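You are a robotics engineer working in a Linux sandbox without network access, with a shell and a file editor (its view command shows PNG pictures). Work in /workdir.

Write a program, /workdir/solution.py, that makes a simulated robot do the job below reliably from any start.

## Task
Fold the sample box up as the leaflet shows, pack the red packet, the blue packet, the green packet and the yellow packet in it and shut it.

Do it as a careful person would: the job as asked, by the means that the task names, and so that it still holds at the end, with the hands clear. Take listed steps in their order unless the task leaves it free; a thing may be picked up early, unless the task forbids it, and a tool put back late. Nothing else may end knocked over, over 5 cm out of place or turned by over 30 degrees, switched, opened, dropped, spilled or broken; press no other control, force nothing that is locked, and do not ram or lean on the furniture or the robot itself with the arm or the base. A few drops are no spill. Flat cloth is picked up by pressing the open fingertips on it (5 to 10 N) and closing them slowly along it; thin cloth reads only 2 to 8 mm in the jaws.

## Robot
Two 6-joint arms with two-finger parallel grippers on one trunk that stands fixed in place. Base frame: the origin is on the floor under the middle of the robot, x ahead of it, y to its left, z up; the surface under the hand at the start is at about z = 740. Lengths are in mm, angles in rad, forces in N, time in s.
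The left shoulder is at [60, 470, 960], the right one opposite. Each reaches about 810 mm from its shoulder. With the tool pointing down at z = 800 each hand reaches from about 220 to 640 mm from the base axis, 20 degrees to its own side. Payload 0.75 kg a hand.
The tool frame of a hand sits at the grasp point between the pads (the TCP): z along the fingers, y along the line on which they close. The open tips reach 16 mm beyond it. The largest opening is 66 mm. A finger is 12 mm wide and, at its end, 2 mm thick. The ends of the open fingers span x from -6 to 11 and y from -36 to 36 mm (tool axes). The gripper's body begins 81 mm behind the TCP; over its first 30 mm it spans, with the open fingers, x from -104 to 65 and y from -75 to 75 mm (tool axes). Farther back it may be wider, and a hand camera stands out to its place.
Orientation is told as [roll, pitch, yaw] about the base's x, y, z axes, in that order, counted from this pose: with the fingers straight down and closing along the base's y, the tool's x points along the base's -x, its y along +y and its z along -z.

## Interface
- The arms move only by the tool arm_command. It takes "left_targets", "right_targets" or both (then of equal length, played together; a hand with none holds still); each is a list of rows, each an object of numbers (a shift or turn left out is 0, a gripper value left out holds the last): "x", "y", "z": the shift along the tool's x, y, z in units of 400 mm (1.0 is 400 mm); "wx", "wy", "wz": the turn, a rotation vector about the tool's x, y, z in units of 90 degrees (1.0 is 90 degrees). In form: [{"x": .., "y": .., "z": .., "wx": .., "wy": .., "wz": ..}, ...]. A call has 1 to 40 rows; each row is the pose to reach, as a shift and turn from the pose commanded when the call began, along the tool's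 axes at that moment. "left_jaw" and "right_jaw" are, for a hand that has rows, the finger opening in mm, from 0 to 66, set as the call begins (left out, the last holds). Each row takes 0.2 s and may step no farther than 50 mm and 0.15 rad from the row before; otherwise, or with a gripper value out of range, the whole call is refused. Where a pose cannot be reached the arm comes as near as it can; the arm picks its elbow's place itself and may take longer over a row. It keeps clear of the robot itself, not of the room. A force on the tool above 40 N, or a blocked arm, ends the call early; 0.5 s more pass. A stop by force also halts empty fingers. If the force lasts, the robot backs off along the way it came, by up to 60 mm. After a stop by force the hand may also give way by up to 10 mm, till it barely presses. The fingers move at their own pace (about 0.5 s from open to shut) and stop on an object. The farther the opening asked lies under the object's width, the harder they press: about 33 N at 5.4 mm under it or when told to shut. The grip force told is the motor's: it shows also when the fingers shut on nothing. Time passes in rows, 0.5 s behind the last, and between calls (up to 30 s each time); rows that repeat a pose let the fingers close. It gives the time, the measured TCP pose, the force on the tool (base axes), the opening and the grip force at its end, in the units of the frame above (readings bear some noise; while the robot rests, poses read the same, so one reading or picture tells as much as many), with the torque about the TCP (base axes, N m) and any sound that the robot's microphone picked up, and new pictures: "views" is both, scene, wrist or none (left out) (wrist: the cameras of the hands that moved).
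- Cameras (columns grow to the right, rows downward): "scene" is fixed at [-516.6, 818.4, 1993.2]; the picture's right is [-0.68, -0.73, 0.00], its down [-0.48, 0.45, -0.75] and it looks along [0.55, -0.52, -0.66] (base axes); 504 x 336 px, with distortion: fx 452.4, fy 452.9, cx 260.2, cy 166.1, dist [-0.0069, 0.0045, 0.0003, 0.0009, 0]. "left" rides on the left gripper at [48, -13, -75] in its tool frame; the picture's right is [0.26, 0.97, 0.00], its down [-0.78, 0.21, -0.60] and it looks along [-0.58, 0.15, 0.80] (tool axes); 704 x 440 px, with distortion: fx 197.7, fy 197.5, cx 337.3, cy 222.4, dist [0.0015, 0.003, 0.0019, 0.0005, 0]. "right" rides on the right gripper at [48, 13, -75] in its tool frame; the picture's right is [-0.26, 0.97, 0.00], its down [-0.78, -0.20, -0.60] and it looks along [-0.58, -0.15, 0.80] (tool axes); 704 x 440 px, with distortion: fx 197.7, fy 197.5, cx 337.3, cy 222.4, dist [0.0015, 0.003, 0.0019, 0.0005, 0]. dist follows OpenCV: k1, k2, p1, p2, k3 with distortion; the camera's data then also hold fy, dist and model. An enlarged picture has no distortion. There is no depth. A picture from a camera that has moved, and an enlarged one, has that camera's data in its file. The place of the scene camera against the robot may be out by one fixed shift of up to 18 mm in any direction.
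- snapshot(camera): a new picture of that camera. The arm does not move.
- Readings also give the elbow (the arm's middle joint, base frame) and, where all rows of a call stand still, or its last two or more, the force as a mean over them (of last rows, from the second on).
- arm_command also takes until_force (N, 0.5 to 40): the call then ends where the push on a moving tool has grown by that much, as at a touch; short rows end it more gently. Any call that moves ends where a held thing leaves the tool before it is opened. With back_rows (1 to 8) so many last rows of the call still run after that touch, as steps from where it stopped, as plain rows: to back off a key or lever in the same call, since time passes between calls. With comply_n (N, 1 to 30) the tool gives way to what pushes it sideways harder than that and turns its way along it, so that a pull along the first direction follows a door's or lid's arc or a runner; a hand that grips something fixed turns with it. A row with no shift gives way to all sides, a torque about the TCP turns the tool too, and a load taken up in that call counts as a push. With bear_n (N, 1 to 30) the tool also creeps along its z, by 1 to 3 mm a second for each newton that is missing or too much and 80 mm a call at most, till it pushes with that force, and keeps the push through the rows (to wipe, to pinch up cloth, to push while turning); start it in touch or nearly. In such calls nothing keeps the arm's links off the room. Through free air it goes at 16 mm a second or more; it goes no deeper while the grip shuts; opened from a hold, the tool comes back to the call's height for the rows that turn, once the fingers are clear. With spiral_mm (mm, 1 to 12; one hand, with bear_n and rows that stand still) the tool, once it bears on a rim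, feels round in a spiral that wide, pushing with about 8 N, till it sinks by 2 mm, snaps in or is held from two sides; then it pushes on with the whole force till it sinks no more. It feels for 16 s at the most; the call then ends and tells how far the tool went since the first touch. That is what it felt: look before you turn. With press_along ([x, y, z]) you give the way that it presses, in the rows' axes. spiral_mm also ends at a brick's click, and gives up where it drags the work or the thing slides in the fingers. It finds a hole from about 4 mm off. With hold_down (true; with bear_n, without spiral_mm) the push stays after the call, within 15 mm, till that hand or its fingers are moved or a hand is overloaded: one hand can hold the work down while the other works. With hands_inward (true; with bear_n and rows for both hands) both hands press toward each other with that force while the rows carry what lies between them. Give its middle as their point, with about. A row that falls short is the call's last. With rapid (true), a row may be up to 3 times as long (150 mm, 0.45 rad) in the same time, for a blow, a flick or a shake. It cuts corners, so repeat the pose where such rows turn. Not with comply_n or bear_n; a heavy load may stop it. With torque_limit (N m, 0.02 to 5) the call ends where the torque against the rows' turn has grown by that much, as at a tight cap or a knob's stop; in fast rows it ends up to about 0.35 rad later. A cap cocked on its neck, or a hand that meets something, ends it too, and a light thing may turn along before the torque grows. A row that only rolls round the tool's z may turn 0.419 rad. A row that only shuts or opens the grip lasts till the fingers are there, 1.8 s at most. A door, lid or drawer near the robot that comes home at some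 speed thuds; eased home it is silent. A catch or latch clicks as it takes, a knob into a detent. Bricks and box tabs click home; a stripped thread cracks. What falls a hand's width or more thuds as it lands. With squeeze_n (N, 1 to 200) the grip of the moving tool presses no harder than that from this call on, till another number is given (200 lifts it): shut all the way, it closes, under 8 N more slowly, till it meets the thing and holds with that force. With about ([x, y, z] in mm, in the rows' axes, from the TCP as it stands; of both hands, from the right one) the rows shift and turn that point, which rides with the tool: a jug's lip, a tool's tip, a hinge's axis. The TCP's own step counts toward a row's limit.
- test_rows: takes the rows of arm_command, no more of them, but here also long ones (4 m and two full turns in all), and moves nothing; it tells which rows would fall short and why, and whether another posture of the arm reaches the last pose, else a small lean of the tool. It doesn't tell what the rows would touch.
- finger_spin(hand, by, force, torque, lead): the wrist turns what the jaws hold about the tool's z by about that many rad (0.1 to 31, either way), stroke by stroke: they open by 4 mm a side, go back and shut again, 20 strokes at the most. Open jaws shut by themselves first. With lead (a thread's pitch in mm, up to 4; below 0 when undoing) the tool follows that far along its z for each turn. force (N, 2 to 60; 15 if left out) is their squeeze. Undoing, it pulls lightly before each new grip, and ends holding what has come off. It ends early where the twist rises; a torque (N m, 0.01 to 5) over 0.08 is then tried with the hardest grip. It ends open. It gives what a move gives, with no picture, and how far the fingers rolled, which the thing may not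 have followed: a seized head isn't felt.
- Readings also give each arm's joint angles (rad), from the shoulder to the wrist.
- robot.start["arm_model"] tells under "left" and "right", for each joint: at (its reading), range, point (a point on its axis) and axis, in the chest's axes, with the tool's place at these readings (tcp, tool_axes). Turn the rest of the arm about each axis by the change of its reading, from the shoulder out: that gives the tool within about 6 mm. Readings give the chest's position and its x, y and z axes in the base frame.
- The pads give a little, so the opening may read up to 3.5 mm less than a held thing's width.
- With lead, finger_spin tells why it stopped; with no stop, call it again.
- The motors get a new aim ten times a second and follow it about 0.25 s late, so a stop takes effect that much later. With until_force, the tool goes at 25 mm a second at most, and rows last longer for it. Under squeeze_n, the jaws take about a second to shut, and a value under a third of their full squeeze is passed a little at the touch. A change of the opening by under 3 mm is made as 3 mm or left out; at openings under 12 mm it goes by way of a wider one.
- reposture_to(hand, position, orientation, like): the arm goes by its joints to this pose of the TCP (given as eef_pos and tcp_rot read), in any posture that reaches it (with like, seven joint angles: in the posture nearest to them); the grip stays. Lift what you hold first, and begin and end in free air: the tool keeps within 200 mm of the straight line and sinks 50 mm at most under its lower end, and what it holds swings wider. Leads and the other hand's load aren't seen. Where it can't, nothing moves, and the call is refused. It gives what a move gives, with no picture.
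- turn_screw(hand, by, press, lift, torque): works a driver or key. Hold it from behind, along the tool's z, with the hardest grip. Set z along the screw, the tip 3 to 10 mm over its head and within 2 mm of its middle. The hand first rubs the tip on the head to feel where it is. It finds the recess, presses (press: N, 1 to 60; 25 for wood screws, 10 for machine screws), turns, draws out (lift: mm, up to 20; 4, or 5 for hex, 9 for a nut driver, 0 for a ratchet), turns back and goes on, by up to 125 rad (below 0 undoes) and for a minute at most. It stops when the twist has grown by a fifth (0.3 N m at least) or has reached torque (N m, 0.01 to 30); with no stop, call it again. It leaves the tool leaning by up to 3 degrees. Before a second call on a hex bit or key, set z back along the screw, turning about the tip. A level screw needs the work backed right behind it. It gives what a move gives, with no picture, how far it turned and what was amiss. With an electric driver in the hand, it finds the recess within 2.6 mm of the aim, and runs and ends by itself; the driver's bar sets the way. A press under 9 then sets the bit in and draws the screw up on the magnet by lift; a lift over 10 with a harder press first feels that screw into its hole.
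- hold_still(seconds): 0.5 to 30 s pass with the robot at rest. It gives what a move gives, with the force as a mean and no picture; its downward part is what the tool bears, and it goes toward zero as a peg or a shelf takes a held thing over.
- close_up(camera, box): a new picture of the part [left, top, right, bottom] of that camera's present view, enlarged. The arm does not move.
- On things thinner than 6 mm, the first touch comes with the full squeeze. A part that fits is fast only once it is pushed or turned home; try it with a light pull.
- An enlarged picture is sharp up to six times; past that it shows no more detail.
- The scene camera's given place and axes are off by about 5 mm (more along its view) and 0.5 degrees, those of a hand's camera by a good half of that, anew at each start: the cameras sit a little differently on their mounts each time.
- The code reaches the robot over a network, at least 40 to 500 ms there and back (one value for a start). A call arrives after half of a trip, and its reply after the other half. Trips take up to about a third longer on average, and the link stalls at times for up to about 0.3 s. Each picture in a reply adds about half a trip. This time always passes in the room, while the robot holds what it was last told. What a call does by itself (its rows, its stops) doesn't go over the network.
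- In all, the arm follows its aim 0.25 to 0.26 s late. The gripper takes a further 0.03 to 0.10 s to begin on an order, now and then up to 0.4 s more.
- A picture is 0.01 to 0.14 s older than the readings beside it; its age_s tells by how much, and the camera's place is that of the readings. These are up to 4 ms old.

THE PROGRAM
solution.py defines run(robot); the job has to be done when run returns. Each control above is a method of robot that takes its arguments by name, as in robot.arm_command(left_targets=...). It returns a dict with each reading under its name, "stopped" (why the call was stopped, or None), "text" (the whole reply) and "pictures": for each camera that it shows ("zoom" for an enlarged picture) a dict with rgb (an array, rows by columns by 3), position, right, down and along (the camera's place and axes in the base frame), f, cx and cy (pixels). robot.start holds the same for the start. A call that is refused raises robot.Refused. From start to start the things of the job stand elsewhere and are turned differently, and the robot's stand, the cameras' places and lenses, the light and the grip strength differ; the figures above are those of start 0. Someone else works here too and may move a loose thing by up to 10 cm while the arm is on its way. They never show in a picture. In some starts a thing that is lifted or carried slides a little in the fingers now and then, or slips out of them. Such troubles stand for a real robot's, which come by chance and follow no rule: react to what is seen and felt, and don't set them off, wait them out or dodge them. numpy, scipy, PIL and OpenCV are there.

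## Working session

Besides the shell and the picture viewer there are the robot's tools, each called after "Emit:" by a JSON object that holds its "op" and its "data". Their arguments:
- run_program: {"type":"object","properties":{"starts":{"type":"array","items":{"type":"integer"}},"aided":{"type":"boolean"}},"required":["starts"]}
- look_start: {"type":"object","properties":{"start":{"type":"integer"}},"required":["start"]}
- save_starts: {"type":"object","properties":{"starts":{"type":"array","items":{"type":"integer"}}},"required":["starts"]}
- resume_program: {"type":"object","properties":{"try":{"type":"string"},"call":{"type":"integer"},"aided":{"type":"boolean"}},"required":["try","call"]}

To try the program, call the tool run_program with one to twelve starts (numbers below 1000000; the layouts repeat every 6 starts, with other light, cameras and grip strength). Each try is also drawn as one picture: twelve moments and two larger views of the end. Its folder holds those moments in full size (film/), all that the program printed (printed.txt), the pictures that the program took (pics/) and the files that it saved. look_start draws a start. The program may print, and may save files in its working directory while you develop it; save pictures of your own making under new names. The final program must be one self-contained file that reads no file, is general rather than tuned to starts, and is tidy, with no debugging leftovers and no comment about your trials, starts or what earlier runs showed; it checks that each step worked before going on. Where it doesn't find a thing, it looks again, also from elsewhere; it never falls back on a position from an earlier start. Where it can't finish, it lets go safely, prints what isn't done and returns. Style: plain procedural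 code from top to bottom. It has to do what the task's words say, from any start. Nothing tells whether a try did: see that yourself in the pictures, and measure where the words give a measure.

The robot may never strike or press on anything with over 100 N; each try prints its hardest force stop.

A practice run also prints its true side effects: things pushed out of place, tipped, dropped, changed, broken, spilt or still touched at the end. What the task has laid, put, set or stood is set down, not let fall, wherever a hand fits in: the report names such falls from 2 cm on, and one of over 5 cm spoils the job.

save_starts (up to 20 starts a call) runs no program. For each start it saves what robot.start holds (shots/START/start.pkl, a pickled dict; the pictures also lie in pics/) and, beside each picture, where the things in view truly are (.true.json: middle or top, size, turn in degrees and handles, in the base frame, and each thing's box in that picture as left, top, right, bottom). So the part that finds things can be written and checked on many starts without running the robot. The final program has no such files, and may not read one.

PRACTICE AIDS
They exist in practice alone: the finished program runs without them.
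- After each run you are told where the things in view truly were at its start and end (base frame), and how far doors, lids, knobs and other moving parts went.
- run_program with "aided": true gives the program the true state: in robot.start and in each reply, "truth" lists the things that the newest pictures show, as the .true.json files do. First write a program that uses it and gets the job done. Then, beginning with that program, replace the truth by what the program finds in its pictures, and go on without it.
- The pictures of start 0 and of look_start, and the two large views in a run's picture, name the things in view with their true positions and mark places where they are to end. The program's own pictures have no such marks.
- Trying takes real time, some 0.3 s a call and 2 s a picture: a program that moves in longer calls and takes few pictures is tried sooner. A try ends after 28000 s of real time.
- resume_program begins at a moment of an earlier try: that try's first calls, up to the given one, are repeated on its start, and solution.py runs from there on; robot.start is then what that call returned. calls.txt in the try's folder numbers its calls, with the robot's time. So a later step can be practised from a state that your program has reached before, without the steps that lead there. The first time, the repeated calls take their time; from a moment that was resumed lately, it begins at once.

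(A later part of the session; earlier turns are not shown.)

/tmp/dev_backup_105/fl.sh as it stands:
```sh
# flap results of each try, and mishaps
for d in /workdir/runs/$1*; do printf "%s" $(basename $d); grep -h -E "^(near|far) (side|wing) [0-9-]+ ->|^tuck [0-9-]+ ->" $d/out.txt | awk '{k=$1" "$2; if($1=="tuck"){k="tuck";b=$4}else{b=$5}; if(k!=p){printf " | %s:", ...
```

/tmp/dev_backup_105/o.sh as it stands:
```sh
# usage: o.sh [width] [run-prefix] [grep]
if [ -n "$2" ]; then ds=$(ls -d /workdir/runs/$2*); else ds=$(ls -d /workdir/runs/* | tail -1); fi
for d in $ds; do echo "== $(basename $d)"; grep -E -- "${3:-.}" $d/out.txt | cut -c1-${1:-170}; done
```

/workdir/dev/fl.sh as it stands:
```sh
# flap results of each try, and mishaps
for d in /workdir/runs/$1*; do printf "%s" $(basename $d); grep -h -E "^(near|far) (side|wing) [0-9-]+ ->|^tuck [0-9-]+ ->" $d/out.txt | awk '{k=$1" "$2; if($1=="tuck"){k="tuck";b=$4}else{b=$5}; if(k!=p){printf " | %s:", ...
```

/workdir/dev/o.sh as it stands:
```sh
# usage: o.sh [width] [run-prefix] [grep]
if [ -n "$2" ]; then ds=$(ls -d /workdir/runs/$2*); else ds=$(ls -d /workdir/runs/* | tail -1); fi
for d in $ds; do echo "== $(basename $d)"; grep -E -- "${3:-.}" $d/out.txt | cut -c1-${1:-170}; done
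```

Emit:
{"op": "run_program", "data": {"starts": [66,67,68,69,70,71,72,73,74]}}

```text
start 66: the program ran to its end; ended at 1588 s after 631 calls; force stops 0; side effects: none; picture: runs/105_start66/film.png
truly, at the start (base frame, mm): sample box middle [478.0, 32.0, 741.0], turned -2.0 degrees; red packet middle [391.0, -224.0, 753.0], turned 9.0 degrees; sample box inside top [478.0, 34.0, 743.0], turned -2.0 degrees; blue packet middle [383.0, -301.0, 753.0], turned -2.0 degrees; green packet middle [496.0, -220.0, 753.0], turned 4.0 degrees; yellow packet middle [574.0, -291.0, 753.0], turned -6.0 degrees; sample box left side middle [351.0, 37.0, 741.0], turned to 0.0 degrees (shut 90.0, open 0.0); sample box left back ear middle [356.0, 144.0, 741.0], turned to 0.0 degrees (shut 90.0, open 0.0); sample box left front ear middle [347.0, -70.0, 741.0], turned to -0.0 degrees (shut 90.0, open 0.0); sample box back wall middle [482.0, 139.0, 741.0], turned to -0.0 degrees (shut 90.0, open 0.0); sample box front wall middle [474.0, -74.0, 741.0], turned to -0.0 degrees (shut 90.0, open 0.0); sample box left lid wing middle [370.0, 248.0, 741.0], turned to 0.0 degrees (shut 90.0, open 0.0); sample box wall top middle [472.0, -103.0, 741.0], turned to -0.0 degrees (shut 90.0, open 0.0); sample box inner wall middle [471.0, -131.0, 741.0], turned to -0.0 degrees (shut 90.0, open 0.0); sample box lid middle [486.0, 240.0, 741.0], turned to 0.0 degrees (shut 90.0, open 0.0); sample box right side middle [604.0, 27.0, 741.0], turned to 0.0 degrees (shut 90.0, open 0.0)
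truly, at the end (base frame, mm): sample box wall top middle [439.0, -92.0, 792.0], turned to 86.9 degrees (shut 90.0, open 0.0); sample box lid flap middle [436.0, -84.0, 775.0], turned to 88.2 degrees (shut 90.0, open 0.0); sample box front wall middle [439.0, -96.0, 767.0], turned to 89.4 degrees (shut 90.0, open 0.0); sample box inner wall middle [437.0, -89.0, 767.0], turned to 92.3 degrees (shut 90.0, open 0.0); sample box lid middle [414.0, -10.0, 793.0], turned to 91.2 degrees (shut 90.0, open 0.0); sample box left lid wing middle [321.0, -42.0, 774.0], turned to 87.8 degrees (shut 90.0, open 0.0); sample box left side middle [319.0, -46.0, 767.0], turned to 89.6 degrees (shut 90.0, open 0.0); sample box right side middle [514.0, 12.0, 767.0], turned to 89.5 degrees (shut 90.0, open 0.0); sample box back wall middle [392.0, 62.0, 767.0], turned to 87.3 degrees (shut 90.0, open 0.0)
truly, parts that move: sample box left side turns from 90 (shut) to 0 (open) degrees: 0 at the start, 0 to 137.1 on the way, 89.6 at the end; sample box left back ear turns from 90 (shut) to 0 (open) degrees: 0 at the start, -3.8 to 144.9 on the way, 89.4 at the end; sample box left front ear turns from 90 (shut) to 0 (open) degrees: -0 at the start, -3.7 to 148.5 on the way, 89.6 at the end; sample box back wall turns from 90 (shut) to 0 (open) degrees: -0 at the start, -2 to 90.5 on the way, 87.3 at the end; sample box front wall turns from 90 (shut) to 0 (open) degrees: -0 at the start, -5.2 to 90.6 on the way, 89.4 at the end; sample box left lid wing turns from 90 (shut) to 0 (open) degrees: 0 at the start, 0 to 146.1 on the way, 87.8 at the end; sample box wall top turns from 90 (shut) to 0 (open) degrees: -0 at the start, -0.9 to 98.3 on the way, 86.9 at the end; sample box inner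 wall turns from 90 (shut) to 0 (open) degrees: -0 at the start, -0.3 to 104.7 on the way, 92.3 at the end
The box is folded, packed and shut.

start 67: the program ran to its end; ended at 1444 s after 576 calls; force stops 0; side effects: none; picture: runs/105_start67/film.png
truly, at the start (base frame, mm): sample box middle [414.0, 1.0, 741.0], turned 2.0 degrees; red packet middle [400.0, -215.0, 753.0], turned 3.0 degrees; sample box inside top [413.0, 2.0, 743.0], turned 2.0 degrees; blue packet middle [336.0, -303.0, 753.0], turned 6.0 degrees; green packet middle [517.0, -230.0, 753.0], turned -2.0 degrees; yellow packet middle [477.0, -335.0, 753.0], turned 14.0 degrees; sample box left side middle [287.0, -4.0, 741.0], turned to 0.0 degrees (shut 90.0, open 0.0); sample box back wall middle [410.0, 107.0, 741.0], turned to -0.0 degrees (shut 90.0, open 0.0); sample box left back ear middle [283.0, 102.0, 741.0], turned to 0.0 degrees (shut 90.0, open 0.0); sample box front wall middle [417.0, -106.0, 741.0], turned to -0.0 degrees (shut 90.0, open 0.0); sample box left front ear middle [291.0, -111.0, 741.0], turned to -0.0 degrees (shut 90.0, open 0.0); sample box wall top middle [418.0, -134.0, 741.0], turned to -0.0 degrees (shut 90.0, open 0.0); sample box inner wall middle [419.0, -162.0, 741.0], turned to -0.0 degrees (shut 90.0, open 0.0); sample box right side middle [540.0, 5.0, 741.0], turned to 0.0 degrees (shut 90.0, open 0.0); sample box right back ear middle [536.0, 111.0, 741.0], turned to 0.0 degrees (shut 90.0, open 0.0); sample box lid middle [406.0, 209.0, 741.0], turned to 0.0 degrees (shut 90.0, open 0.0)
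truly, at the end (base frame, mm): sample box wall top middle [418.0, -100.0, 792.0], turned to 86.4 degrees (shut 90.0, open 0.0); sample box lid flap middle [416.0, -92.0, 774.0], turned to 88.2 degrees (shut 90.0, open 0.0); sample box front wall middle [419.0, -103.0, 767.0], turned to 89.4 degrees (shut 90.0, open 0.0); sample box inner wall middle [417.0, -96.0, 767.0], turned to 92.8 degrees (shut 90.0, open 0.0); sample box lid middle [396.0, -17.0, 793.0], turned to 91.3 degrees (shut 90.0, open 0.0); sample box left lid wing middle [302.0, -46.0, 774.0], turned to 87.8 degrees (shut 90.0, open 0.0); sample box left side middle [299.0, -50.0, 767.0], turned to 89.5 degrees (shut 90.0, open 0.0); sample box right side middle [496.0, 2.0, 767.0], turned to 89.6 degrees (shut 90.0, open 0.0); sample box back wall middle [377.0, 56.0, 767.0], turned to 87.3 degrees (shut 90.0, open 0.0); leaflet middle [750.0, 19.0, 873.0], turned -100.0 degrees
truly, parts that move: sample box left side turns from 90 (shut) to 0 (open) degrees: 0 at the start, 0 to 136.6 on the way, 89.5 at the end; sample box back wall turns from 90 (shut) to 0 (open) degrees: -0 at the start, -1.6 to 90.5 on the way, 87.3 at the end; sample box left back ear turns from 90 (shut) to 0 (open) degrees: 0 at the start, -3 to 141.8 on the way, 89.4 at the end; sample box front wall turns from 90 (shut) to 0 (open) degrees: -0 at the start, -4.3 to 90.7 on the way, 89.4 at the end; sample box left front ear turns from 90 (shut) to 0 (open) degrees: -0 at the start, -2.9 to 141 on the way, 89.6 at the end; sample box wall top turns from 90 (shut) to 0 (open) degrees: -0 at the start, -0.5 to 98 on the way, 86.4 at the end; sample box inner wall turns from 90 (shut) to 0 (open) degrees: -0 at the start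, -0.1 to 107 on the way, 92.8 at the end; sample box right side turns from 90 (shut) to 0 (open) degrees: 0 at the start, 0 to 136.8 on the way, 89.6 at the end
The box is folded, packed and shut.

start 68: the program ran to its end; ended at 1438 s after 570 calls; force stops 0; side effects: none; picture: runs/105_start68/film.png
truly, at the start (base frame, mm): sample box middle [459.0, 32.0, 741.0], turned 0.0 degrees; red packet middle [394.0, -262.0, 753.0], turned 4.0 degrees; sample box inside top [459.0, 34.0, 743.0], turned 0.0 degrees; blue packet middle [415.0, -341.0, 753.0], turned -5.0 degrees; green packet middle [582.0, -241.0, 753.0], turned 7.0 degrees; yellow packet middle [524.0, -324.0, 753.0], turned 4.0 degrees; sample box left side middle [333.0, 32.0, 741.0], turned to 0.0 degrees (shut 90.0, open 0.0); sample box left front ear middle [333.0, -76.0, 741.0], turned to -0.0 degrees (shut 90.0, open 0.0); sample box left back ear middle [333.0, 138.0, 741.0], turned to 0.0 degrees (shut 90.0, open 0.0); sample box front wall middle [460.0, -75.0, 741.0], turned to -0.0 degrees (shut 90.0, open 0.0); sample box wall top middle [460.0, -103.0, 741.0], turned to -0.0 degrees (shut 90.0, open 0.0); sample box inner wall middle [460.0, -131.0, 741.0], turned to -0.0 degrees (shut 90.0, open 0.0); sample box back wall middle [459.0, 139.0, 741.0], turned to -0.0 degrees (shut 90.0, open 0.0); sample box left lid wing middle [342.0, 243.0, 741.0], turned to 0.0 degrees (shut 90.0, open 0.0); sample box lid middle [459.0, 240.0, 741.0], turned to 0.0 degrees (shut 90.0, open 0.0); sample box right side middle [586.0, 32.0, 741.0], turned to 0.0 degrees (shut 90.0, open 0.0)
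truly, at the end (base frame, mm): sample box wall top middle [426.0, -97.0, 792.0], turned to 88.4 degrees (shut 90.0, open 0.0); sample box front wall middle [427.0, -101.0, 767.0], turned to 89.4 degrees (shut 90.0, open 0.0); sample box inner wall middle [425.0, -94.0, 767.0], turned to 90.8 degrees (shut 90.0, open 0.0); sample box lid flap middle [424.0, -90.0, 768.0], turned to 87.6 degrees (shut 90.0, open 0.0); sample box lid middle [404.0, -16.0, 790.0], turned to 92.3 degrees (shut 90.0, open 0.0); sample box right lid wing middle [500.0, 6.0, 771.0], turned to 87.9 degrees (shut 90.0, open 0.0); sample box left side middle [307.0, -47.0, 767.0], turned to 89.5 degrees (shut 90.0, open 0.0); sample box right side middle [504.0, 4.0, 767.0], turned to 89.5 degrees (shut 90.0, open 0.0); sample box back wall middle [385.0, 58.0, 767.0], turned to 88.6 degrees (shut 90.0, open 0.0); leaflet middle [798.0, -71.0, 873.0], turned -98.0 degrees
truly, parts that move: sample box left side turns from 90 (shut) to 0 (open) degrees: 0 at the start, 0 to 136.8 on the way, 89.5 at the end; sample box left front ear turns from 90 (shut) to 0 (open) degrees: -0 at the start, -3.3 to 146.5 on the way, 89.6 at the end; sample box left back ear turns from 90 (shut) to 0 (open) degrees: 0 at the start, -3.4 to 142.7 on the way, 89.5 at the end; sample box front wall turns from 90 (shut) to 0 (open) degrees: -0 at the start, -4.5 to 90.5 on the way, 89.4 at the end; sample box wall top turns from 90 (shut) to 0 (open) degrees: -0 at the start, -0.7 to 98.4 on the way, 88.4 at the end; sample box inner wall turns from 90 (shut) to 0 (open) degrees: -0 at the start, -0.1 to 107.3 on the way, 90.8 at the end; sample box back wall turns from 90 (shut) to 0 (open) degrees: -0 at the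 start, -2 to 90.5 on the way, 88.6 at the end; sample box left lid wing turns from 90 (shut) to 0 (open) degrees: 0 at the start, 0 to 144.2 on the way, 87.9 at the end
The box is folded, packed and shut.

start 69: the program ran to its end; ended at 1769 s after 630 calls; force stops 1, the hardest at 40 N; side effects: none; picture: runs/105_start69/film.png
truly, at the start (base frame, mm): sample box middle [424.0, -20.0, 741.0], turned -6.0 degrees; red packet middle [396.0, -264.0, 753.0], turned -5.0 degrees; sample box inside top [424.0, -19.0, 743.0], turned -6.0 degrees; blue packet middle [323.0, -343.0, 753.0], turned 10.0 degrees; green packet middle [527.0, -253.0, 753.0], turned 28.0 degrees; yellow packet middle [515.0, -344.0, 753.0], turned 9.0 degrees; sample box left side middle [298.0, -8.0, 741.0], turned to 0.0 degrees (shut 90.0, open 0.0); sample box left front ear middle [288.0, -115.0, 741.0], turned to -0.0 degrees (shut 90.0, open 0.0); sample box left back ear middle [309.0, 98.0, 741.0], turned to 0.0 degrees (shut 90.0, open 0.0); sample box front wall middle [414.0, -126.0, 741.0], turned to -0.0 degrees (shut 90.0, open 0.0); sample box back wall middle [435.0, 86.0, 741.0], turned to -0.0 degrees (shut 90.0, open 0.0); sample box wall top middle [411.0, -155.0, 741.0], turned to -0.0 degrees (shut 90.0, open 0.0); sample box inner wall middle [408.0, -182.0, 741.0], turned to -0.0 degrees (shut 90.0, open 0.0); sample box left lid wing middle [329.0, 202.0, 741.0], turned to 0.0 degrees (shut 90.0, open 0.0); sample box lid middle [445.0, 187.0, 741.0], turned to 0.0 degrees (shut 90.0, open 0.0); sample box right side middle [550.0, -33.0, 741.0], turned to 0.0 degrees (shut 90.0, open 0.0)
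truly, at the end (base frame, mm): sample box wall top middle [421.0, -92.0, 792.0], turned to 89.7 degrees (shut 90.0, open 0.0); sample box front wall middle [422.0, -95.0, 767.0], turned to 89.4 degrees (shut 90.0, open 0.0); sample box lid flap middle [419.0, -84.0, 770.0], turned to 87.0 degrees (shut 90.0, open 0.0); sample box inner wall middle [420.0, -88.0, 767.0], turned to 89.5 degrees (shut 90.0, open 0.0); sample box lid middle [400.0, -9.0, 791.0], turned to 92.7 degrees (shut 90.0, open 0.0); sample box right side middle [500.0, 10.0, 767.0], turned to 89.5 degrees (shut 90.0, open 0.0); sample box left side middle [303.0, -42.0, 767.0], turned to 89.5 degrees (shut 90.0, open 0.0); sample box back wall middle [380.0, 64.0, 767.0], turned to 87.5 degrees (shut 90.0, open 0.0)
truly, parts that move: sample box left side turns from 90 (shut) to 0 (open) degrees: 0 at the start, 0 to 136.8 on the way, 89.5 at the end; sample box left front ear turns from 90 (shut) to 0 (open) degrees: -0 at the start, -3.2 to 145.3 on the way, 89.6 at the end; sample box left back ear turns from 90 (shut) to 0 (open) degrees: 0 at the start, -3.3 to 140.8 on the way, 83.6 at the end; sample box front wall turns from 90 (shut) to 0 (open) degrees: -0 at the start, -5.1 to 90.5 on the way, 89.4 at the end; sample box back wall turns from 90 (shut) to 0 (open) degrees: -0 at the start, -1.8 to 89.8 on the way, 87.5 at the end; sample box wall top turns from 90 (shut) to 0 (open) degrees: -0 at the start, -0.9 to 98.4 on the way, 89.7 at the end; sample box inner wall turns from 90 (shut) to 0 (open) degrees: -0 at the start, -0.4 to 107.3 on the way, 89.5 at the end; sample box left lid wing turns from 90 (shut) to 0 (open) degrees: 0 at the start, 0 to 145.9 on the way, 87.9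 at the end
The box is folded, packed and shut.

start 70: the program ran to its end; ended at 1676 s after 712 calls; force stops 0; side effects: none; picture: runs/105_start70/film.png
truly, at the start (base frame, mm): sample box middle [369.0, 242.0, 741.0], turned 43.0 degrees; red packet middle [400.0, -16.0, 753.0], turned 22.0 degrees; sample box inside top [368.0, 243.0, 743.0], turned 43.0 degrees; blue packet middle [493.0, -61.0, 753.0], turned 70.0 degrees; green packet middle [516.0, 71.0, 753.0], turned 43.0 degrees; yellow packet middle [564.0, 16.0, 753.0], turned 44.0 degrees; leaflet middle [546.0, 482.0, 873.0], turned -43.0 degrees; sample box right side middle [462.0, 328.0, 741.0], turned to 0.0 degrees (shut 90.0, open 0.0); sample box right back ear middle [390.0, 406.0, 741.0], turned to 0.0 degrees (shut 90.0, open 0.0); sample box right front ear middle [535.0, 250.0, 741.0], turned to -0.0 degrees (shut 90.0, open 0.0); sample box back wall middle [297.0, 320.0, 741.0], turned to -0.0 degrees (shut 90.0, open 0.0); sample box front wall middle [442.0, 164.0, 741.0], turned to -0.0 degrees (shut 90.0, open 0.0); sample box right lid wing middle [310.0, 476.0, 741.0], turned to 0.0 degrees (shut 90.0, open 0.0); sample box wall top middle [461.0, 143.0, 741.0], turned to -0.0 degrees (shut 90.0, open 0.0); sample box inner wall middle [480.0, 123.0, 741.0], turned to -0.0 degrees (shut 90.0, open 0.0); sample box lid middle [227.0, 395.0, 741.0], turned to 0.0 degrees (shut 90.0, open 0.0)
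truly, at the end (base frame, mm): sample box wall top middle [427.0, -93.0, 792.0], turned to 87.2 degrees (shut 90.0, open 0.0); sample box lid flap middle [425.0, -85.0, 774.0], turned to 88.2 degrees (shut 90.0, open 0.0); sample box front wall middle [428.0, -96.0, 767.0], turned to 89.4 degrees (shut 90.0, open 0.0); sample box lid middle [404.0, -10.0, 793.0], turned to 91.3 degrees (shut 90.0, open 0.0); sample box left lid wing middle [311.0, -39.0, 774.0], turned to 87.8 degrees (shut 90.0, open 0.0); sample box right side middle [504.0, 10.0, 767.0], turned to 89.5 degrees (shut 90.0, open 0.0); sample box left side middle [308.0, -44.0, 767.0], turned to 89.5 degrees (shut 90.0, open 0.0); leaflet middle [546.0, 482.0, 873.0], turned -43.0 degrees; sample box back wall middle [384.0, 63.0, 767.0], turned to 87.3 degrees (shut 90.0, open 0.0)
truly, parts that move: sample box right side turns from 90 (shut) to 0 (open) degrees: 0 at the start, 0 to 137 on the way, 89.5 at the end; sample box right back ear turns from 90 (shut) to 0 (open) degrees: 0 at the start, -3.7 to 137.3 on the way, 89.4 at the end; sample box right front ear turns from 90 (shut) to 0 (open) degrees: -0 at the start, -3.6 to 138.6 on the way, 89.6 at the end; sample box back wall turns from 90 (shut) to 0 (open) degrees: -0 at the start, -0.9 to 90.5 on the way, 87.3 at the end; sample box front wall turns from 90 (shut) to 0 (open) degrees: -0 at the start, -2.4 to 90.7 on the way, 89.4 at the end; sample box right lid wing turns from 90 (shut) to 0 (open) degrees: 0 at the start, 0 to 147 on the way, 87.8 at the end; sample box wall top turns from 90 (shut) to 0 (open) degrees: -0 at the start, -0.3 to 98.3 on the way, 87.2 at the end; sample box inner wall turns from 90 (shut) to 0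 (open) degrees: -0 at the start, -0 to 109.8 on the way, 91.9 at the end
The box is folded, packed and shut.

start 71: the program ran to its end; ended at 1496 s after 577 calls; force stops 0; side effects: none; picture: runs/105_start71/film.png
truly, at the start (base frame, mm): sample box middle [434.0, 31.0, 741.0], turned 5.0 degrees; red packet middle [390.0, -234.0, 753.0], turned 2.0 degrees; sample box inside top [434.0, 33.0, 743.0], turned 5.0 degrees; blue packet middle [394.0, -327.0, 753.0], turned -23.0 degrees; green packet middle [519.0, -279.0, 753.0], turned 6.0 degrees; yellow packet middle [525.0, -378.0, 753.0], turned 19.0 degrees; sample box left side middle [308.0, 20.0, 741.0], turned to 0.0 degrees (shut 90.0, open 0.0); sample box left front ear middle [317.0, -87.0, 741.0], turned to -0.0 degrees (shut 90.0, open 0.0); sample box left back ear middle [298.0, 126.0, 741.0], turned to 0.0 degrees (shut 90.0, open 0.0); sample box front wall middle [443.0, -75.0, 741.0], turned to -0.0 degrees (shut 90.0, open 0.0); sample box back wall middle [424.0, 137.0, 741.0], turned to -0.0 degrees (shut 90.0, open 0.0); sample box wall top middle [446.0, -104.0, 741.0], turned to -0.0 degrees (shut 90.0, open 0.0); sample box inner wall middle [448.0, -131.0, 741.0], turned to -0.0 degrees (shut 90.0, open 0.0); sample box left lid wing middle [299.0, 232.0, 741.0], turned to 0.0 degrees (shut 90.0, open 0.0); sample box lid middle [415.0, 239.0, 741.0], turned to 0.0 degrees (shut 90.0, open 0.0); sample box right side middle [560.0, 42.0, 741.0], turned to 0.0 degrees (shut 90.0, open 0.0)
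truly, at the end (base frame, mm): sample box wall top middle [425.0, -93.0, 792.0], turned to 89.7 degrees (shut 90.0, open 0.0); sample box lid flap middle [422.0, -85.0, 774.0], turned to 88.2 degrees (shut 90.0, open 0.0); sample box front wall middle [425.0, -96.0, 767.0], turned to 89.4 degrees (shut 90.0, open 0.0); sample box lid middle [402.0, -10.0, 793.0], turned to 91.3 degrees (shut 90.0, open 0.0); sample box left lid wing middle [309.0, -39.0, 774.0], turned to 87.8 degrees (shut 90.0, open 0.0); sample box right lid wing middle [498.0, 11.0, 774.0], turned to 87.8 degrees (shut 90.0, open 0.0); sample box left side middle [306.0, -44.0, 767.0], turned to 89.5 degrees (shut 90.0, open 0.0); sample box right side middle [503.0, 9.0, 767.0], turned to 89.5 degrees (shut 90.0, open 0.0); sample box back wall middle [383.0, 63.0, 767.0], turned to 87.4 degrees (shut 90.0, open 0.0); leaflet middle [747.0, 8.0, 873.0], turned -90.0 degrees
truly, parts that move: sample box left side turns from 90 (shut) to 0 (open) degrees: 0 at the start, 0 to 137.1 on the way, 89.5 at the end; sample box left front ear turns from 90 (shut) to 0 (open) degrees: -0 at the start, -3.7 to 143.8 on the way, 89.6 at the end; sample box left back ear turns from 90 (shut) to 0 (open) degrees: 0 at the start, -3.8 to 143.1 on the way, 89.4 at the end; sample box front wall turns from 90 (shut) to 0 (open) degrees: -0 at the start, -3.2 to 90.5 on the way, 89.4 at the end; sample box back wall turns from 90 (shut) to 0 (open) degrees: -0 at the start, -1.4 to 90.5 on the way, 87.4 at the end; sample box wall top turns from 90 (shut) to 0 (open) degrees: -0 at the start, -0.2 to 98.5 on the way, 89.7 at the end; sample box inner wall turns from 90 (shut) to 0 (open) degrees: -0 at the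 start, -0 to 109.2 on the way, 89.5 at the end; sample box left lid wing turns from 90 (shut) to 0 (open) degrees: 0 at the start, 0 to 144.6 on the way, 87.8 at the end
The box is folded, packed and shut.

start 72: the program ran to its end; ended at 1415 s after 567 calls; force stops 0; side effects: none; picture: runs/105_start72/film.png
truly, at the start (base frame, mm): sample box middle [478.0, 32.0, 741.0], turned -2.0 degrees; red packet middle [391.0, -224.0, 753.0], turned 9.0 degrees; sample box inside top [478.0, 34.0, 743.0], turned -2.0 degrees; blue packet middle [383.0, -301.0, 753.0], turned -2.0 degrees; green packet middle [496.0, -220.0, 753.0], turned 4.0 degrees; yellow packet middle [574.0, -291.0, 753.0], turned -6.0 degrees; sample box left side middle [351.0, 37.0, 741.0], turned to 0.0 degrees (shut 90.0, open 0.0); sample box left front ear middle [347.0, -70.0, 741.0], turned to -0.0 degrees (shut 90.0, open 0.0); sample box left back ear middle [356.0, 143.0, 741.0], turned to 0.0 degrees (shut 90.0, open 0.0); sample box front wall middle [474.0, -75.0, 741.0], turned to -0.0 degrees (shut 90.0, open 0.0); sample box wall top middle [472.0, -103.0, 741.0], turned to -0.0 degrees (shut 90.0, open 0.0); sample box back wall middle [482.0, 139.0, 741.0], turned to -0.0 degrees (shut 90.0, open 0.0); sample box inner wall middle [471.0, -131.0, 741.0], turned to -0.0 degrees (shut 90.0, open 0.0); sample box left lid wing middle [370.0, 248.0, 741.0], turned to 0.0 degrees (shut 90.0, open 0.0); sample box right side middle [604.0, 27.0, 741.0], turned to 0.0 degrees (shut 90.0, open 0.0); sample box lid middle [486.0, 240.0, 741.0], turned to 0.0 degrees (shut 90.0, open 0.0)
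truly, at the end (base frame, mm): sample box wall top middle [435.0, -94.0, 792.0], turned to 86.6 degrees (shut 90.0, open 0.0); sample box lid flap middle [432.0, -86.0, 774.0], turned to 88.1 degrees (shut 90.0, open 0.0); sample box front wall middle [435.0, -98.0, 767.0], turned to 89.4 degrees (shut 90.0, open 0.0); sample box lid middle [412.0, -12.0, 793.0], turned to 91.4 degrees (shut 90.0, open 0.0); sample box left side middle [316.0, -45.0, 767.0], turned to 89.5 degrees (shut 90.0, open 0.0); sample box right side middle [512.0, 8.0, 767.0], turned to 89.5 degrees (shut 90.0, open 0.0); sample box back wall middle [393.0, 61.0, 767.0], turned to 87.4 degrees (shut 90.0, open 0.0)
truly, parts that move: sample box left side turns from 90 (shut) to 0 (open) degrees: 0 at the start, 0 to 136.9 on the way, 89.5 at the end; sample box left front ear turns from 90 (shut) to 0 (open) degrees: -0 at the start, -3.4 to 145.4 on the way, 89.6 at the end; sample box left back ear turns from 90 (shut) to 0 (open) degrees: 0 at the start, -3.5 to 140 on the way, 89.4 at the end; sample box front wall turns from 90 (shut) to 0 (open) degrees: -0 at the start, -5.6 to 90.6 on the way, 89.4 at the end; sample box wall top turns from 90 (shut) to 0 (open) degrees: -0 at the start, -0.9 to 98.4 on the way, 86.6 at the end; sample box back wall turns from 90 (shut) to 0 (open) degrees: -0 at the start, -1.9 to 90.5 on the way, 87.4 at the end; sample box inner wall turns from 90 (shut) to 0 (open) degrees: -0 at the start, -0.3 to 106.2 on the way, 92.6 at the end; sample box left lid wing turns from 90 (shut) to 0 (open) degrees: 0 at the start, 0 to 147 on the way, 87.8 at the end
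The box is folded, packed and shut.

start 73: the program ran to its end; ended at 1906 s after 689 calls; force stops 1, the hardest at 40 N; side effects: none; picture: runs/105_start73/film.png
truly, at the start (base frame, mm): sample box middle [414.0, 1.0, 741.0], turned 2.0 degrees; red packet middle [400.0, -215.0, 753.0], turned 3.0 degrees; sample box inside top [413.0, 2.0, 743.0], turned 2.0 degrees; blue packet middle [336.0, -303.0, 753.0], turned 6.0 degrees; green packet middle [517.0, -230.0, 753.0], turned -2.0 degrees; yellow packet middle [477.0, -335.0, 753.0], turned 14.0 degrees; sample box left side middle [287.0, -4.0, 741.0], turned to 0.0 degrees (shut 90.0, open 0.0); sample box left back ear middle [283.0, 102.0, 741.0], turned to 0.0 degrees (shut 90.0, open 0.0); sample box left front ear middle [291.0, -111.0, 741.0], turned to -0.0 degrees (shut 90.0, open 0.0); sample box back wall middle [410.0, 107.0, 741.0], turned to -0.0 degrees (shut 90.0, open 0.0); sample box inner wall middle [419.0, -162.0, 741.0], turned to -0.0 degrees (shut 90.0, open 0.0); sample box front wall middle [417.0, -106.0, 741.0], turned to -0.0 degrees (shut 90.0, open 0.0); sample box wall top middle [418.0, -134.0, 741.0], turned to -0.0 degrees (shut 90.0, open 0.0); sample box left lid wing middle [290.0, 208.0, 741.0], turned to 0.0 degrees (shut 90.0, open 0.0); sample box lid middle [406.0, 209.0, 741.0], turned to 0.0 degrees (shut 90.0, open 0.0); sample box right side middle [540.0, 5.0, 741.0], turned to 0.0 degrees (shut 90.0, open 0.0)
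truly, at the end (base frame, mm): sample box wall top middle [420.0, -97.0, 792.0], turned to 88.2 degrees (shut 90.0, open 0.0); sample box lid flap middle [418.0, -89.0, 774.0], turned to 87.9 degrees (shut 90.0, open 0.0); sample box front wall middle [421.0, -100.0, 767.0], turned to 89.4 degrees (shut 90.0, open 0.0); sample box lid middle [398.0, -14.0, 793.0], turned to 91.6 degrees (shut 90.0, open 0.0); sample box left lid wing middle [305.0, -42.0, 774.0], turned to 87.8 degrees (shut 90.0, open 0.0); sample box right side middle [499.0, 5.0, 767.0], turned to 89.5 degrees (shut 90.0, open 0.0); sample box left side middle [302.0, -47.0, 767.0], turned to 89.5 degrees (shut 90.0, open 0.0); sample box back wall middle [379.0, 59.0, 767.0], turned to 87.4 degrees (shut 90.0, open 0.0); leaflet middle [750.0, 19.0, 873.0], turned -100.0 degrees
truly, parts that move: sample box left side turns from 90 (shut) to 0 (open) degrees: 0 at the start, 0 to 136.8 on the way, 89.5 at the end; sample box left back ear turns from 90 (shut) to 0 (open) degrees: 0 at the start, -3.4 to 140.8 on the way, 89.4 at the end; sample box left front ear turns from 90 (shut) to 0 (open) degrees: -0 at the start, -3.3 to 145 on the way, 89.6 at the end; sample box back wall turns from 90 (shut) to 0 (open) degrees: -0 at the start, -1.4 to 90.4 on the way, 87.4 at the end; sample box inner wall turns from 90 (shut) to 0 (open) degrees: -0 at the start, -0 to 109.2 on the way, 91 at the end; sample box front wall turns from 90 (shut) to 0 (open) degrees: -0 at the start, -3.5 to 90.6 on the way, 89.4 at the end; sample box wall top turns from 90 (shut) to 0 (open) degrees: -0 at the start, -0.2 to 98.5 on the way, 88.2 at the end; sample box left lid wing turns from 90 (shut) to 0 (open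) degrees: 0 at the start, 0 to 143.4 on the way, 87.8 at the end
The box is folded, packed and shut.

start 74: the program ran to its end; ended at 1521 s after 626 calls; force stops 0; side effects: none; picture: runs/105_start74/film.png
truly, at the start (base frame, mm): sample box middle [459.0, 32.0, 741.0], turned 0.0 degrees; red packet middle [394.0, -262.0, 753.0], turned 4.0 degrees; sample box inside top [459.0, 34.0, 743.0], turned 0.0 degrees; blue packet middle [415.0, -341.0, 753.0], turned -5.0 degrees; green packet middle [582.0, -241.0, 753.0], turned 7.0 degrees; yellow packet middle [524.0, -324.0, 753.0], turned 4.0 degrees; sample box left side middle [333.0, 32.0, 741.0], turned to 0.0 degrees (shut 90.0, open 0.0); sample box left front ear middle [333.0, -76.0, 741.0], turned to -0.0 degrees (shut 90.0, open 0.0); sample box inner wall middle [460.0, -131.0, 741.0], turned to -0.0 degrees (shut 90.0, open 0.0); sample box left back ear middle [333.0, 138.0, 741.0], turned to 0.0 degrees (shut 90.0, open 0.0); sample box wall top middle [460.0, -103.0, 741.0], turned to -0.0 degrees (shut 90.0, open 0.0); sample box front wall middle [460.0, -75.0, 741.0], turned to -0.0 degrees (shut 90.0, open 0.0); sample box back wall middle [459.0, 139.0, 741.0], turned to -0.0 degrees (shut 90.0, open 0.0); sample box left lid wing middle [342.0, 243.0, 741.0], turned to 0.0 degrees (shut 90.0, open 0.0); sample box right front ear middle [586.0, -75.0, 741.0], turned to -0.0 degrees (shut 90.0, open 0.0); sample box lid middle [459.0, 240.0, 741.0], turned to 0.0 degrees (shut 90.0, open 0.0)
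truly, at the end (base frame, mm): sample box inside top [400.0, -12.0, 743.0], turned 14.0 degrees; sample box wall top middle [420.0, -90.0, 791.0], turned to 92.0 degrees (shut 90.0, open 0.0); sample box front wall middle [421.0, -93.0, 767.0], turned to 89.4 degrees (shut 90.0, open 0.0); sample box inner wall middle [419.0, -86.0, 767.0], turned to 87.2 degrees (shut 90.0, open 0.0); sample box lid middle [399.0, -9.0, 788.0], turned to 92.5 degrees (shut 90.0, open 0.0); sample box left side middle [302.0, -39.0, 767.0], turned to 89.5 degrees (shut 90.0, open 0.0); sample box right side middle [499.0, 11.0, 767.0], turned to 89.5 degrees (shut 90.0, open 0.0); sample box back wall middle [380.0, 65.0, 767.0], turned to 90.0 degrees (shut 90.0, open 0.0); leaflet middle [798.0, -71.0, 873.0], turned -98.0 degrees
truly, parts that move: sample box left side turns from 90 (shut) to 0 (open) degrees: 0 at the start, 0 to 136.7 on the way, 89.5 at the end; sample box left front ear turns from 90 (shut) to 0 (open) degrees: -0 at the start, -3.2 to 142.6 on the way, 89.6 at the end; sample box inner wall turns from 90 (shut) to 0 (open) degrees: -0 at the start, -0 to 109 on the way, 87.2 at the end; sample box left back ear turns from 90 (shut) to 0 (open) degrees: 0 at the start, -3.3 to 140.3 on the way, 89.6 at the end; sample box wall top turns from 90 (shut) to 0 (open) degrees: -0 at the start, -0.4 to 98.3 on the way, 92 at the end; sample box front wall turns from 90 (shut) to 0 (open) degrees: -0 at the start, -3.6 to 90.5 on the way, 89.4 at the end; sample box back wall turns from 90 (shut) to 0 (open) degrees: -0 at the start, -2 to 90.6 on the way, 90 at the end; sample box left lid wing turns from 90 (shut) to 0 (open) degrees: 0 at the start, 0 to 145.1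 on the way, 87.9 at the end
Could not shut the box at this attempt: the lid met an obstacle
The box is folded, packed and shut.
```

```bash
cd /workdir && sh dev/fl.sh 105
```

```text
105_start66 | far side: 22 40 82 | near side: 31 67 81 | far wing: 4 37 89 | near wing: 6 44 87 | tuck: 17 34 68 76 82
DONE
105_start67 | far side: 30 64 82 | near side: 30 69 81 | far wing: 20 42 88 | near wing: 41 88 | tuck: 30 60 86
DONE
105_start68 | far side: 28 68 82 | near side: 30 68 80 | far wing: 30 69 86 | near wing: 40 86 | tuck: 29 61 83
DONE
105_start69 | far side: 20 40 83 | near side: 32 69 82 | far wing: 9 37 88 | near wing: 23 46 87 | tuck: 29 68 85
STOP stopped in row 1 (left hand): the force on the tool passed its limit at 40 N (the readings are from after the stop); the commanded pose
DONE
105_start70 | far side: 25 51 81 | near side: 17 38 81 | far wing: 39 88 | near wing: 33 69 86 | tuck: 8 33 66 86
DONE
105_start71 | far side: 20 38 82 | near side: 17 38 81 | far wing: 28 63 86 | near wing: 7 46 86 | tuck: 30 63 87
DONE
105_start72 | far side: 31 67 82 | near side: 30 69 81 | far wing: 45 87 | near wing: 2 40 87 | tuck: 30 62 84
DONE
105_start73 | far side: 3 33 65 82 | near side: 9 38 81 | far wing: 9 40 87 | near wing: -1 -0 -0 3 41 86 | tuck: 26 71 85
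STOP stopped in row 1 (left hand): the force on the tool passed its limit at 40 N (the readings are from after the stop); the commanded pose
DONE
105_start74 | far side: 19 38 83 | near side: 31 68 80 | far wing: 19 45 88 | near wing: 37 86 | tuck: 24 55 73 80
MISHAP shut the lid met an obstacle c586
DONE
```

```bash
cd /workdir; for r in 69 73; do sh dev/o.sh 170 105_start$r | grep -B5 -A9 "STOP.*force"; done; sh dev/o.sh 150 105_start66 | sed -n '/tuck 17 -> 34/,/STEP 11/p';  sh dev/o.sh 150 105_start74 | sed -n '/tuck 24 -> 55/,/STEP 11/p'; sh dev/o.sh 150 105_start74 | sed -n '/STEP 13/,$p'
```

```text
  gap -0.17 tilt -2.35 w 58.5
  N13 a2  l: e 4,2,-3 F 1,3,24 w58/11 t1176
  N13 a8  l: e 4,2,-3 F 1,3,25 w56/12 t1181
  N13 a14  l: e 5,2,-3 F 0,2,24 w55/11 t1186
  top  l: e 5,2,-7 F 0,2,22 w44/0 t1191
STOP stopped in row 1 (left hand): the force on the tool passed its limit at 40 N (the readings are from after the stop); the commanded pose is now the measured one []
look 486,-2,15 0.0 front=90 top=82 inner=98 ns=91 nfe=90 nbe=83 nw=46 fs=90 ffe=90 fbe=84 fw=88 c430
near wing 23 -> 46
  choose overbend ('left', 246, 0, -1, 27) 1.3
  around  l: e -0,-1,1 F -2,4,2 w40/0 t1220
  grip  l: e 3,-2,2 F -2,5,10 w6/20 t1222
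  held 147  l: e 5,-2,3 F -1,1,6 w2/18 t1238
look 471,-3,15 0.0 front=90 top=82 inner=98 ns=91 nfe=90 nbe=83 nw=87 fs=90 ffe=90 fbe=84 fw=88 c443
near wing 46 -> 87
=== STEP 10 crease the tuck
  gap 0.06 tilt -2.16 w 61.6
  N13 a2  l: e 1,1,-3 F -2,3,25 w62/12 t1326
  N13 a8  l: e 1,1,-3 F -2,3,25 w61/10 t1330
  N13 a14  l: e 2,1,-3 F -1,3,27 w60/13 t1334
  top  l: e -6,2,-9 F -5,4,23 w44/30 t1340
STOP stopped in row 1 (left hand): the force on the tool passed its limit at 40 N (the readings are from after the stop); the commanded pose is now the measured one []
look 485,-0,16 0.01 front=88 top=82 inner=98 ns=90 nfe=90 nbe=80 nw=41 fs=90 ffe=90 fbe=80 fw=87 c490
near wing 3 -> 41
  choose overbend ('left', 246, 0, -1, 34) 1.5
  around  l: e 0,0,-1 F -1,3,1 w41/0 t1376
  grip  l: e 0,1,-1 F -3,2,8 w10/18 t1378
  held 147  l: e 5,-3,4 F -4,4,11 w2/18 t1394
look 476,1,16 0.03 front=89 top=82 inner=98 ns=90 nfe=90 nbe=80 nw=86 fs=90 ffe=90 fbe=80 fw=87 c503
near wing 41 -> 86
=== STEP 10 crease the tuck
tuck 17 -> 34
  choose overbend ('left', 0, -12, -1, 44) 7.7
  around  l: e 1,-1,-1 F -3,3,2 w34/0 t1164
  grip  l: e 1,-1,-1 F -3,2,6 w18/9 t1166
STOP stopped in row 14 (left hand): the held thing left the tool; the commanded pose is now the measured one []
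STOP stopped in row 2 (left hand): the held thing left the tool; the commanded pose is now the measured one []
  held 102  l: e 1,-1,2 F 3,-6,-3 w8/4 t1178
look 478,5,17 0.0 front=89 top=82 inner=98 tuck=68 ns=91 nfe=90 nbe=81 nw=87 fs=90 ffe=90 fbe=82 fw=88 c470
tuck 34 -> 68
  choose overbend ('left', -60, -12, -1, 10) 2.1
  around  l: e 0,-0,-1 F -2,2,1 w37/0 t1197
  grip  l: e 1,-3,-1 F -2,1,2 w2/33 t1198
  held 143  l: e 1,-1,-1 F -2,3,3 w2/21 t1214
look 474,0,15 0.0 front=89 top=82 inner=98 tuck=76 ns=91 nfe=90 nbe=81 nw=87 fs=90 ffe=90 fbe=82 fw=88 c483
tuck 68 -> 76
  choose overbend ('left', -60, -12, -1, 0) 1.8
  around  l: e 1,-1,-0 F -2,2,2 w32/0 t1234
  grip  l: e 1,-2,-1 F -2,2,1 w2/20 t1236
  held 143  l: e 1,-2,-0 F -2,5,4 w2/20 t1251
look 473,0,15 0.0 front=89 top=82 inner=98 tuck=82 ns=91 nfe=90 nbe=81 nw=87 fs=90 ffe=90 fbe=82 fw=88 c496
tuck 76 -> 82
=== STEP 11 raise the lid
tuck 24 -> 55
  choose overbend ('left', 60, 12, 1, 0) 1.8
  around  l: e 1,-1,0 F -3,2,2 w32/0 t1049
  grip  l: e 2,-2,0 F -2,1,1 w2/23 t1051
  held 143  l: e 2,-2,-1 F -1,3,2 w2/23 t1067
look 473,-0,15 0.0 front=89 top=82 inner=98 tuck=73 ns=90 nfe=90 nbe=80 nw=86 fs=89 ffe=90 fbe=81 fw=87 c442
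tuck 55 -> 73
  choose overbend ('left', 60, 12, 1, 0) 1.8
  around  l: e 1,-1,0 F -3,3,2 w32/0 t1090
  grip  l: e 2,-1,-0 F -3,3,1 w2/22 t1092
  held 143  l: e 2,-2,0 F -2,4,4 w2/22 t1107
look 474,0,15 0.0 front=89 top=82 inner=98 tuck=80 ns=90 nfe=90 nbe=80 nw=86 fs=90 ffe=90 fbe=81 fw=87 c455
tuck 73 -> 80
=== STEP 11 raise the lid
=== STEP 13 shut the box
checkpoint 13 call 564 t1376
  choose brace_front (0, 1) 0.0
 nudged  r: e 0,-2,-0 F -5,-2,1 w24/0 t1383
 lowered  r: e 3,-0,2 F -0,-1,2 w24/0 t1384
 astride  r: e -0,4,1 F 2,2,3 w12/1 t1386
 horn  r: e -3,4,-3 F 3,-1,11 w14/12 t1387
  choose shut (-35, 0, 1) 0.7
 143  l: e -4,-1,2 F -2,7,2 w0/5 r: e -4,4,-3 F 3,-1,12 w14/11 t1401
 149  l: e -3,0,1 F -4,7,1 w0/5 r: e -4,4,-3 F 4,-2,13 w14/11 t1402
 155  l: e -4,0,2 F -2,7,3 w0/6 r: e -4,5,-3 F 3,-1,13 w14/12 t1404
 160  l: e -3,0,2 F -2,10,6 w0/6 r: e -4,5,-3 F 3,-3,14 w14/12 t1405
 164  l: e -3,-1,11 F -5,13,16 w0/5 r: e -4,3,-3 F 2,-4,15 w14/11 t1406
 166  l: e -3,-5,16 F -3,12,16 w0/5 r: e -4,1,-4 F 3,-3,13 w14/10 t1408
 148  l: e -5,-0,-2 F 3,-6,-1 w0/5 r: e -5,4,-5 F 5,-2,12 w15/14 t1409
 149  l: e -4,-0,0 F -2,6,1 w0/5 r: e -5,4,-5 F 4,-2,13 w15/14 t1410
 155  l: e -3,-0,2 F -3,8,3 w0/5 r: e -5,4,-5 F 4,-3,13 w15/13 t1411
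 160  l: e -4,0,1 F -3,6,5 w0/4 r: e -5,4,-5 F 5,-1,12 w15/14 t1413
 164  l: e -3,-1,10 F -5,15,12 w0/5 r: e -5,3,-5 F 2,-4,14 w14/13 t1414
 166  l: e -3,-3,14 F -4,13,18 w0/5 r: e -5,1,-6 F 3,-5,14 w14/12 t1415
 168  l: e -3,-4,19 F -5,14,19 w0/5 r: e -4,0,-6 F 2,-5,15 w14/12 t1416
 170  l: e -3,-8,24 F -6,13,19 w0/5 r: e -4,-1,-6 F 3,-4,13 w14/12 t1418
 148  l: e -5,1,-3 F 3,-7,-3 w0/5 r: e -6,3,-7 F 4,-2,10 w15/14 t1420
MISHAP shut the lid met an obstacle c586
  mishap  l: e -5,1,-3 F 3,-7,-3 w0/5 r: e -6,3,-7 F 4,-2,10 w15/14 t1420
look 405,-20,14 0.05 front=89 top=82 inner=98 back=44 lid=43 tuck=80 ns=89 nfe=90 nbe=80 nw=86 fs=89 ffe=90 fbe=81 fw=87 c594
  choose brace_front (0, 1) 0.0
 nudged  r: e 0,-1,-1 F -6,-3,1 w24/0 t1448
 lowered  r: e 2,0,2 F -1,-2,2 w24/0 t1450
 astride  r: e -0,4,2 F 3,2,4 w13/1 t1451
 horn  r: e -3,4,-3 F 4,-1,12 w14/11 t1452
  choose shut (-35, 0, 1) 0.5
 143  l: e -4,-1,1 F -2,5,2 w0/18 r: e -3,4,-3 F 2,-1,13 w14/11 t1464
 149  l: e -4,-1,-1 F -3,6,1 w0/18 r: e -3,4,-3 F 2,-2,12 w14/12 t1466
 155  l: e -3,-1,1 F -3,9,2 w0/18 r: e -3,4,-3 F 2,-2,13 w14/11 t1467
 160  l: e -3,-1,0 F -2,7,3 w0/18 r: e -3,4,-3 F 3,-2,13 w14/11 t1468
 164  l: e -3,-1,-1 F -2,5,4 w0/18 r: e -3,4,-3 F 3,-2,12 w14/11 t1469
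 166  l: e -3,-0,-1 F -2,7,5 w0/18 r: e -3,4,-3 F 4,-3,13 w14/11 t1470
 168  l: e -3,1,-3 F -0,4,3 w0/18 r: e -3,4,-3 F 3,-1,14 w14/12 t1471
 horn out  l: e -4,0,-3 F -1,5,3 w0/19 r: e -2,1,0 F 6,2,-3 w19/0 t1474
 home 4  l: e -3,1,-2 F -3,4,4 w0/18 t1475
 home 8  l: e -3,1,-7 F -1,2,3 w0/18 t1476
 ease 6  l: e -2,3,-5 F -1,3,2 w0/18 t1490
 ease 10  l: e 0,2,-2 F -3,6,2 w0/18 t1492
 ease 14  l: e 0,-1,3 F -3,6,2 w0/18 t1493
 ease 22  l: e 1,1,2 F -3,7,0 w0/17 t1495
look 402,-13,14 0.02 front=89 top=82 inner=98 back=89 lid=87 tuck=80 ns=89 nfe=90 nbe=80 nw=86 fs=90 ffe=90 fbe=81 fw=87 c623
low 402,-13,14 0.01 front=89 top=82 inner=98 back=88 lid=92 tuck=80 ns=89 nfe=90 nbe=80 nw=86 fs=90 ffe=90 fbe=81 fw=87 c625
DONE
```

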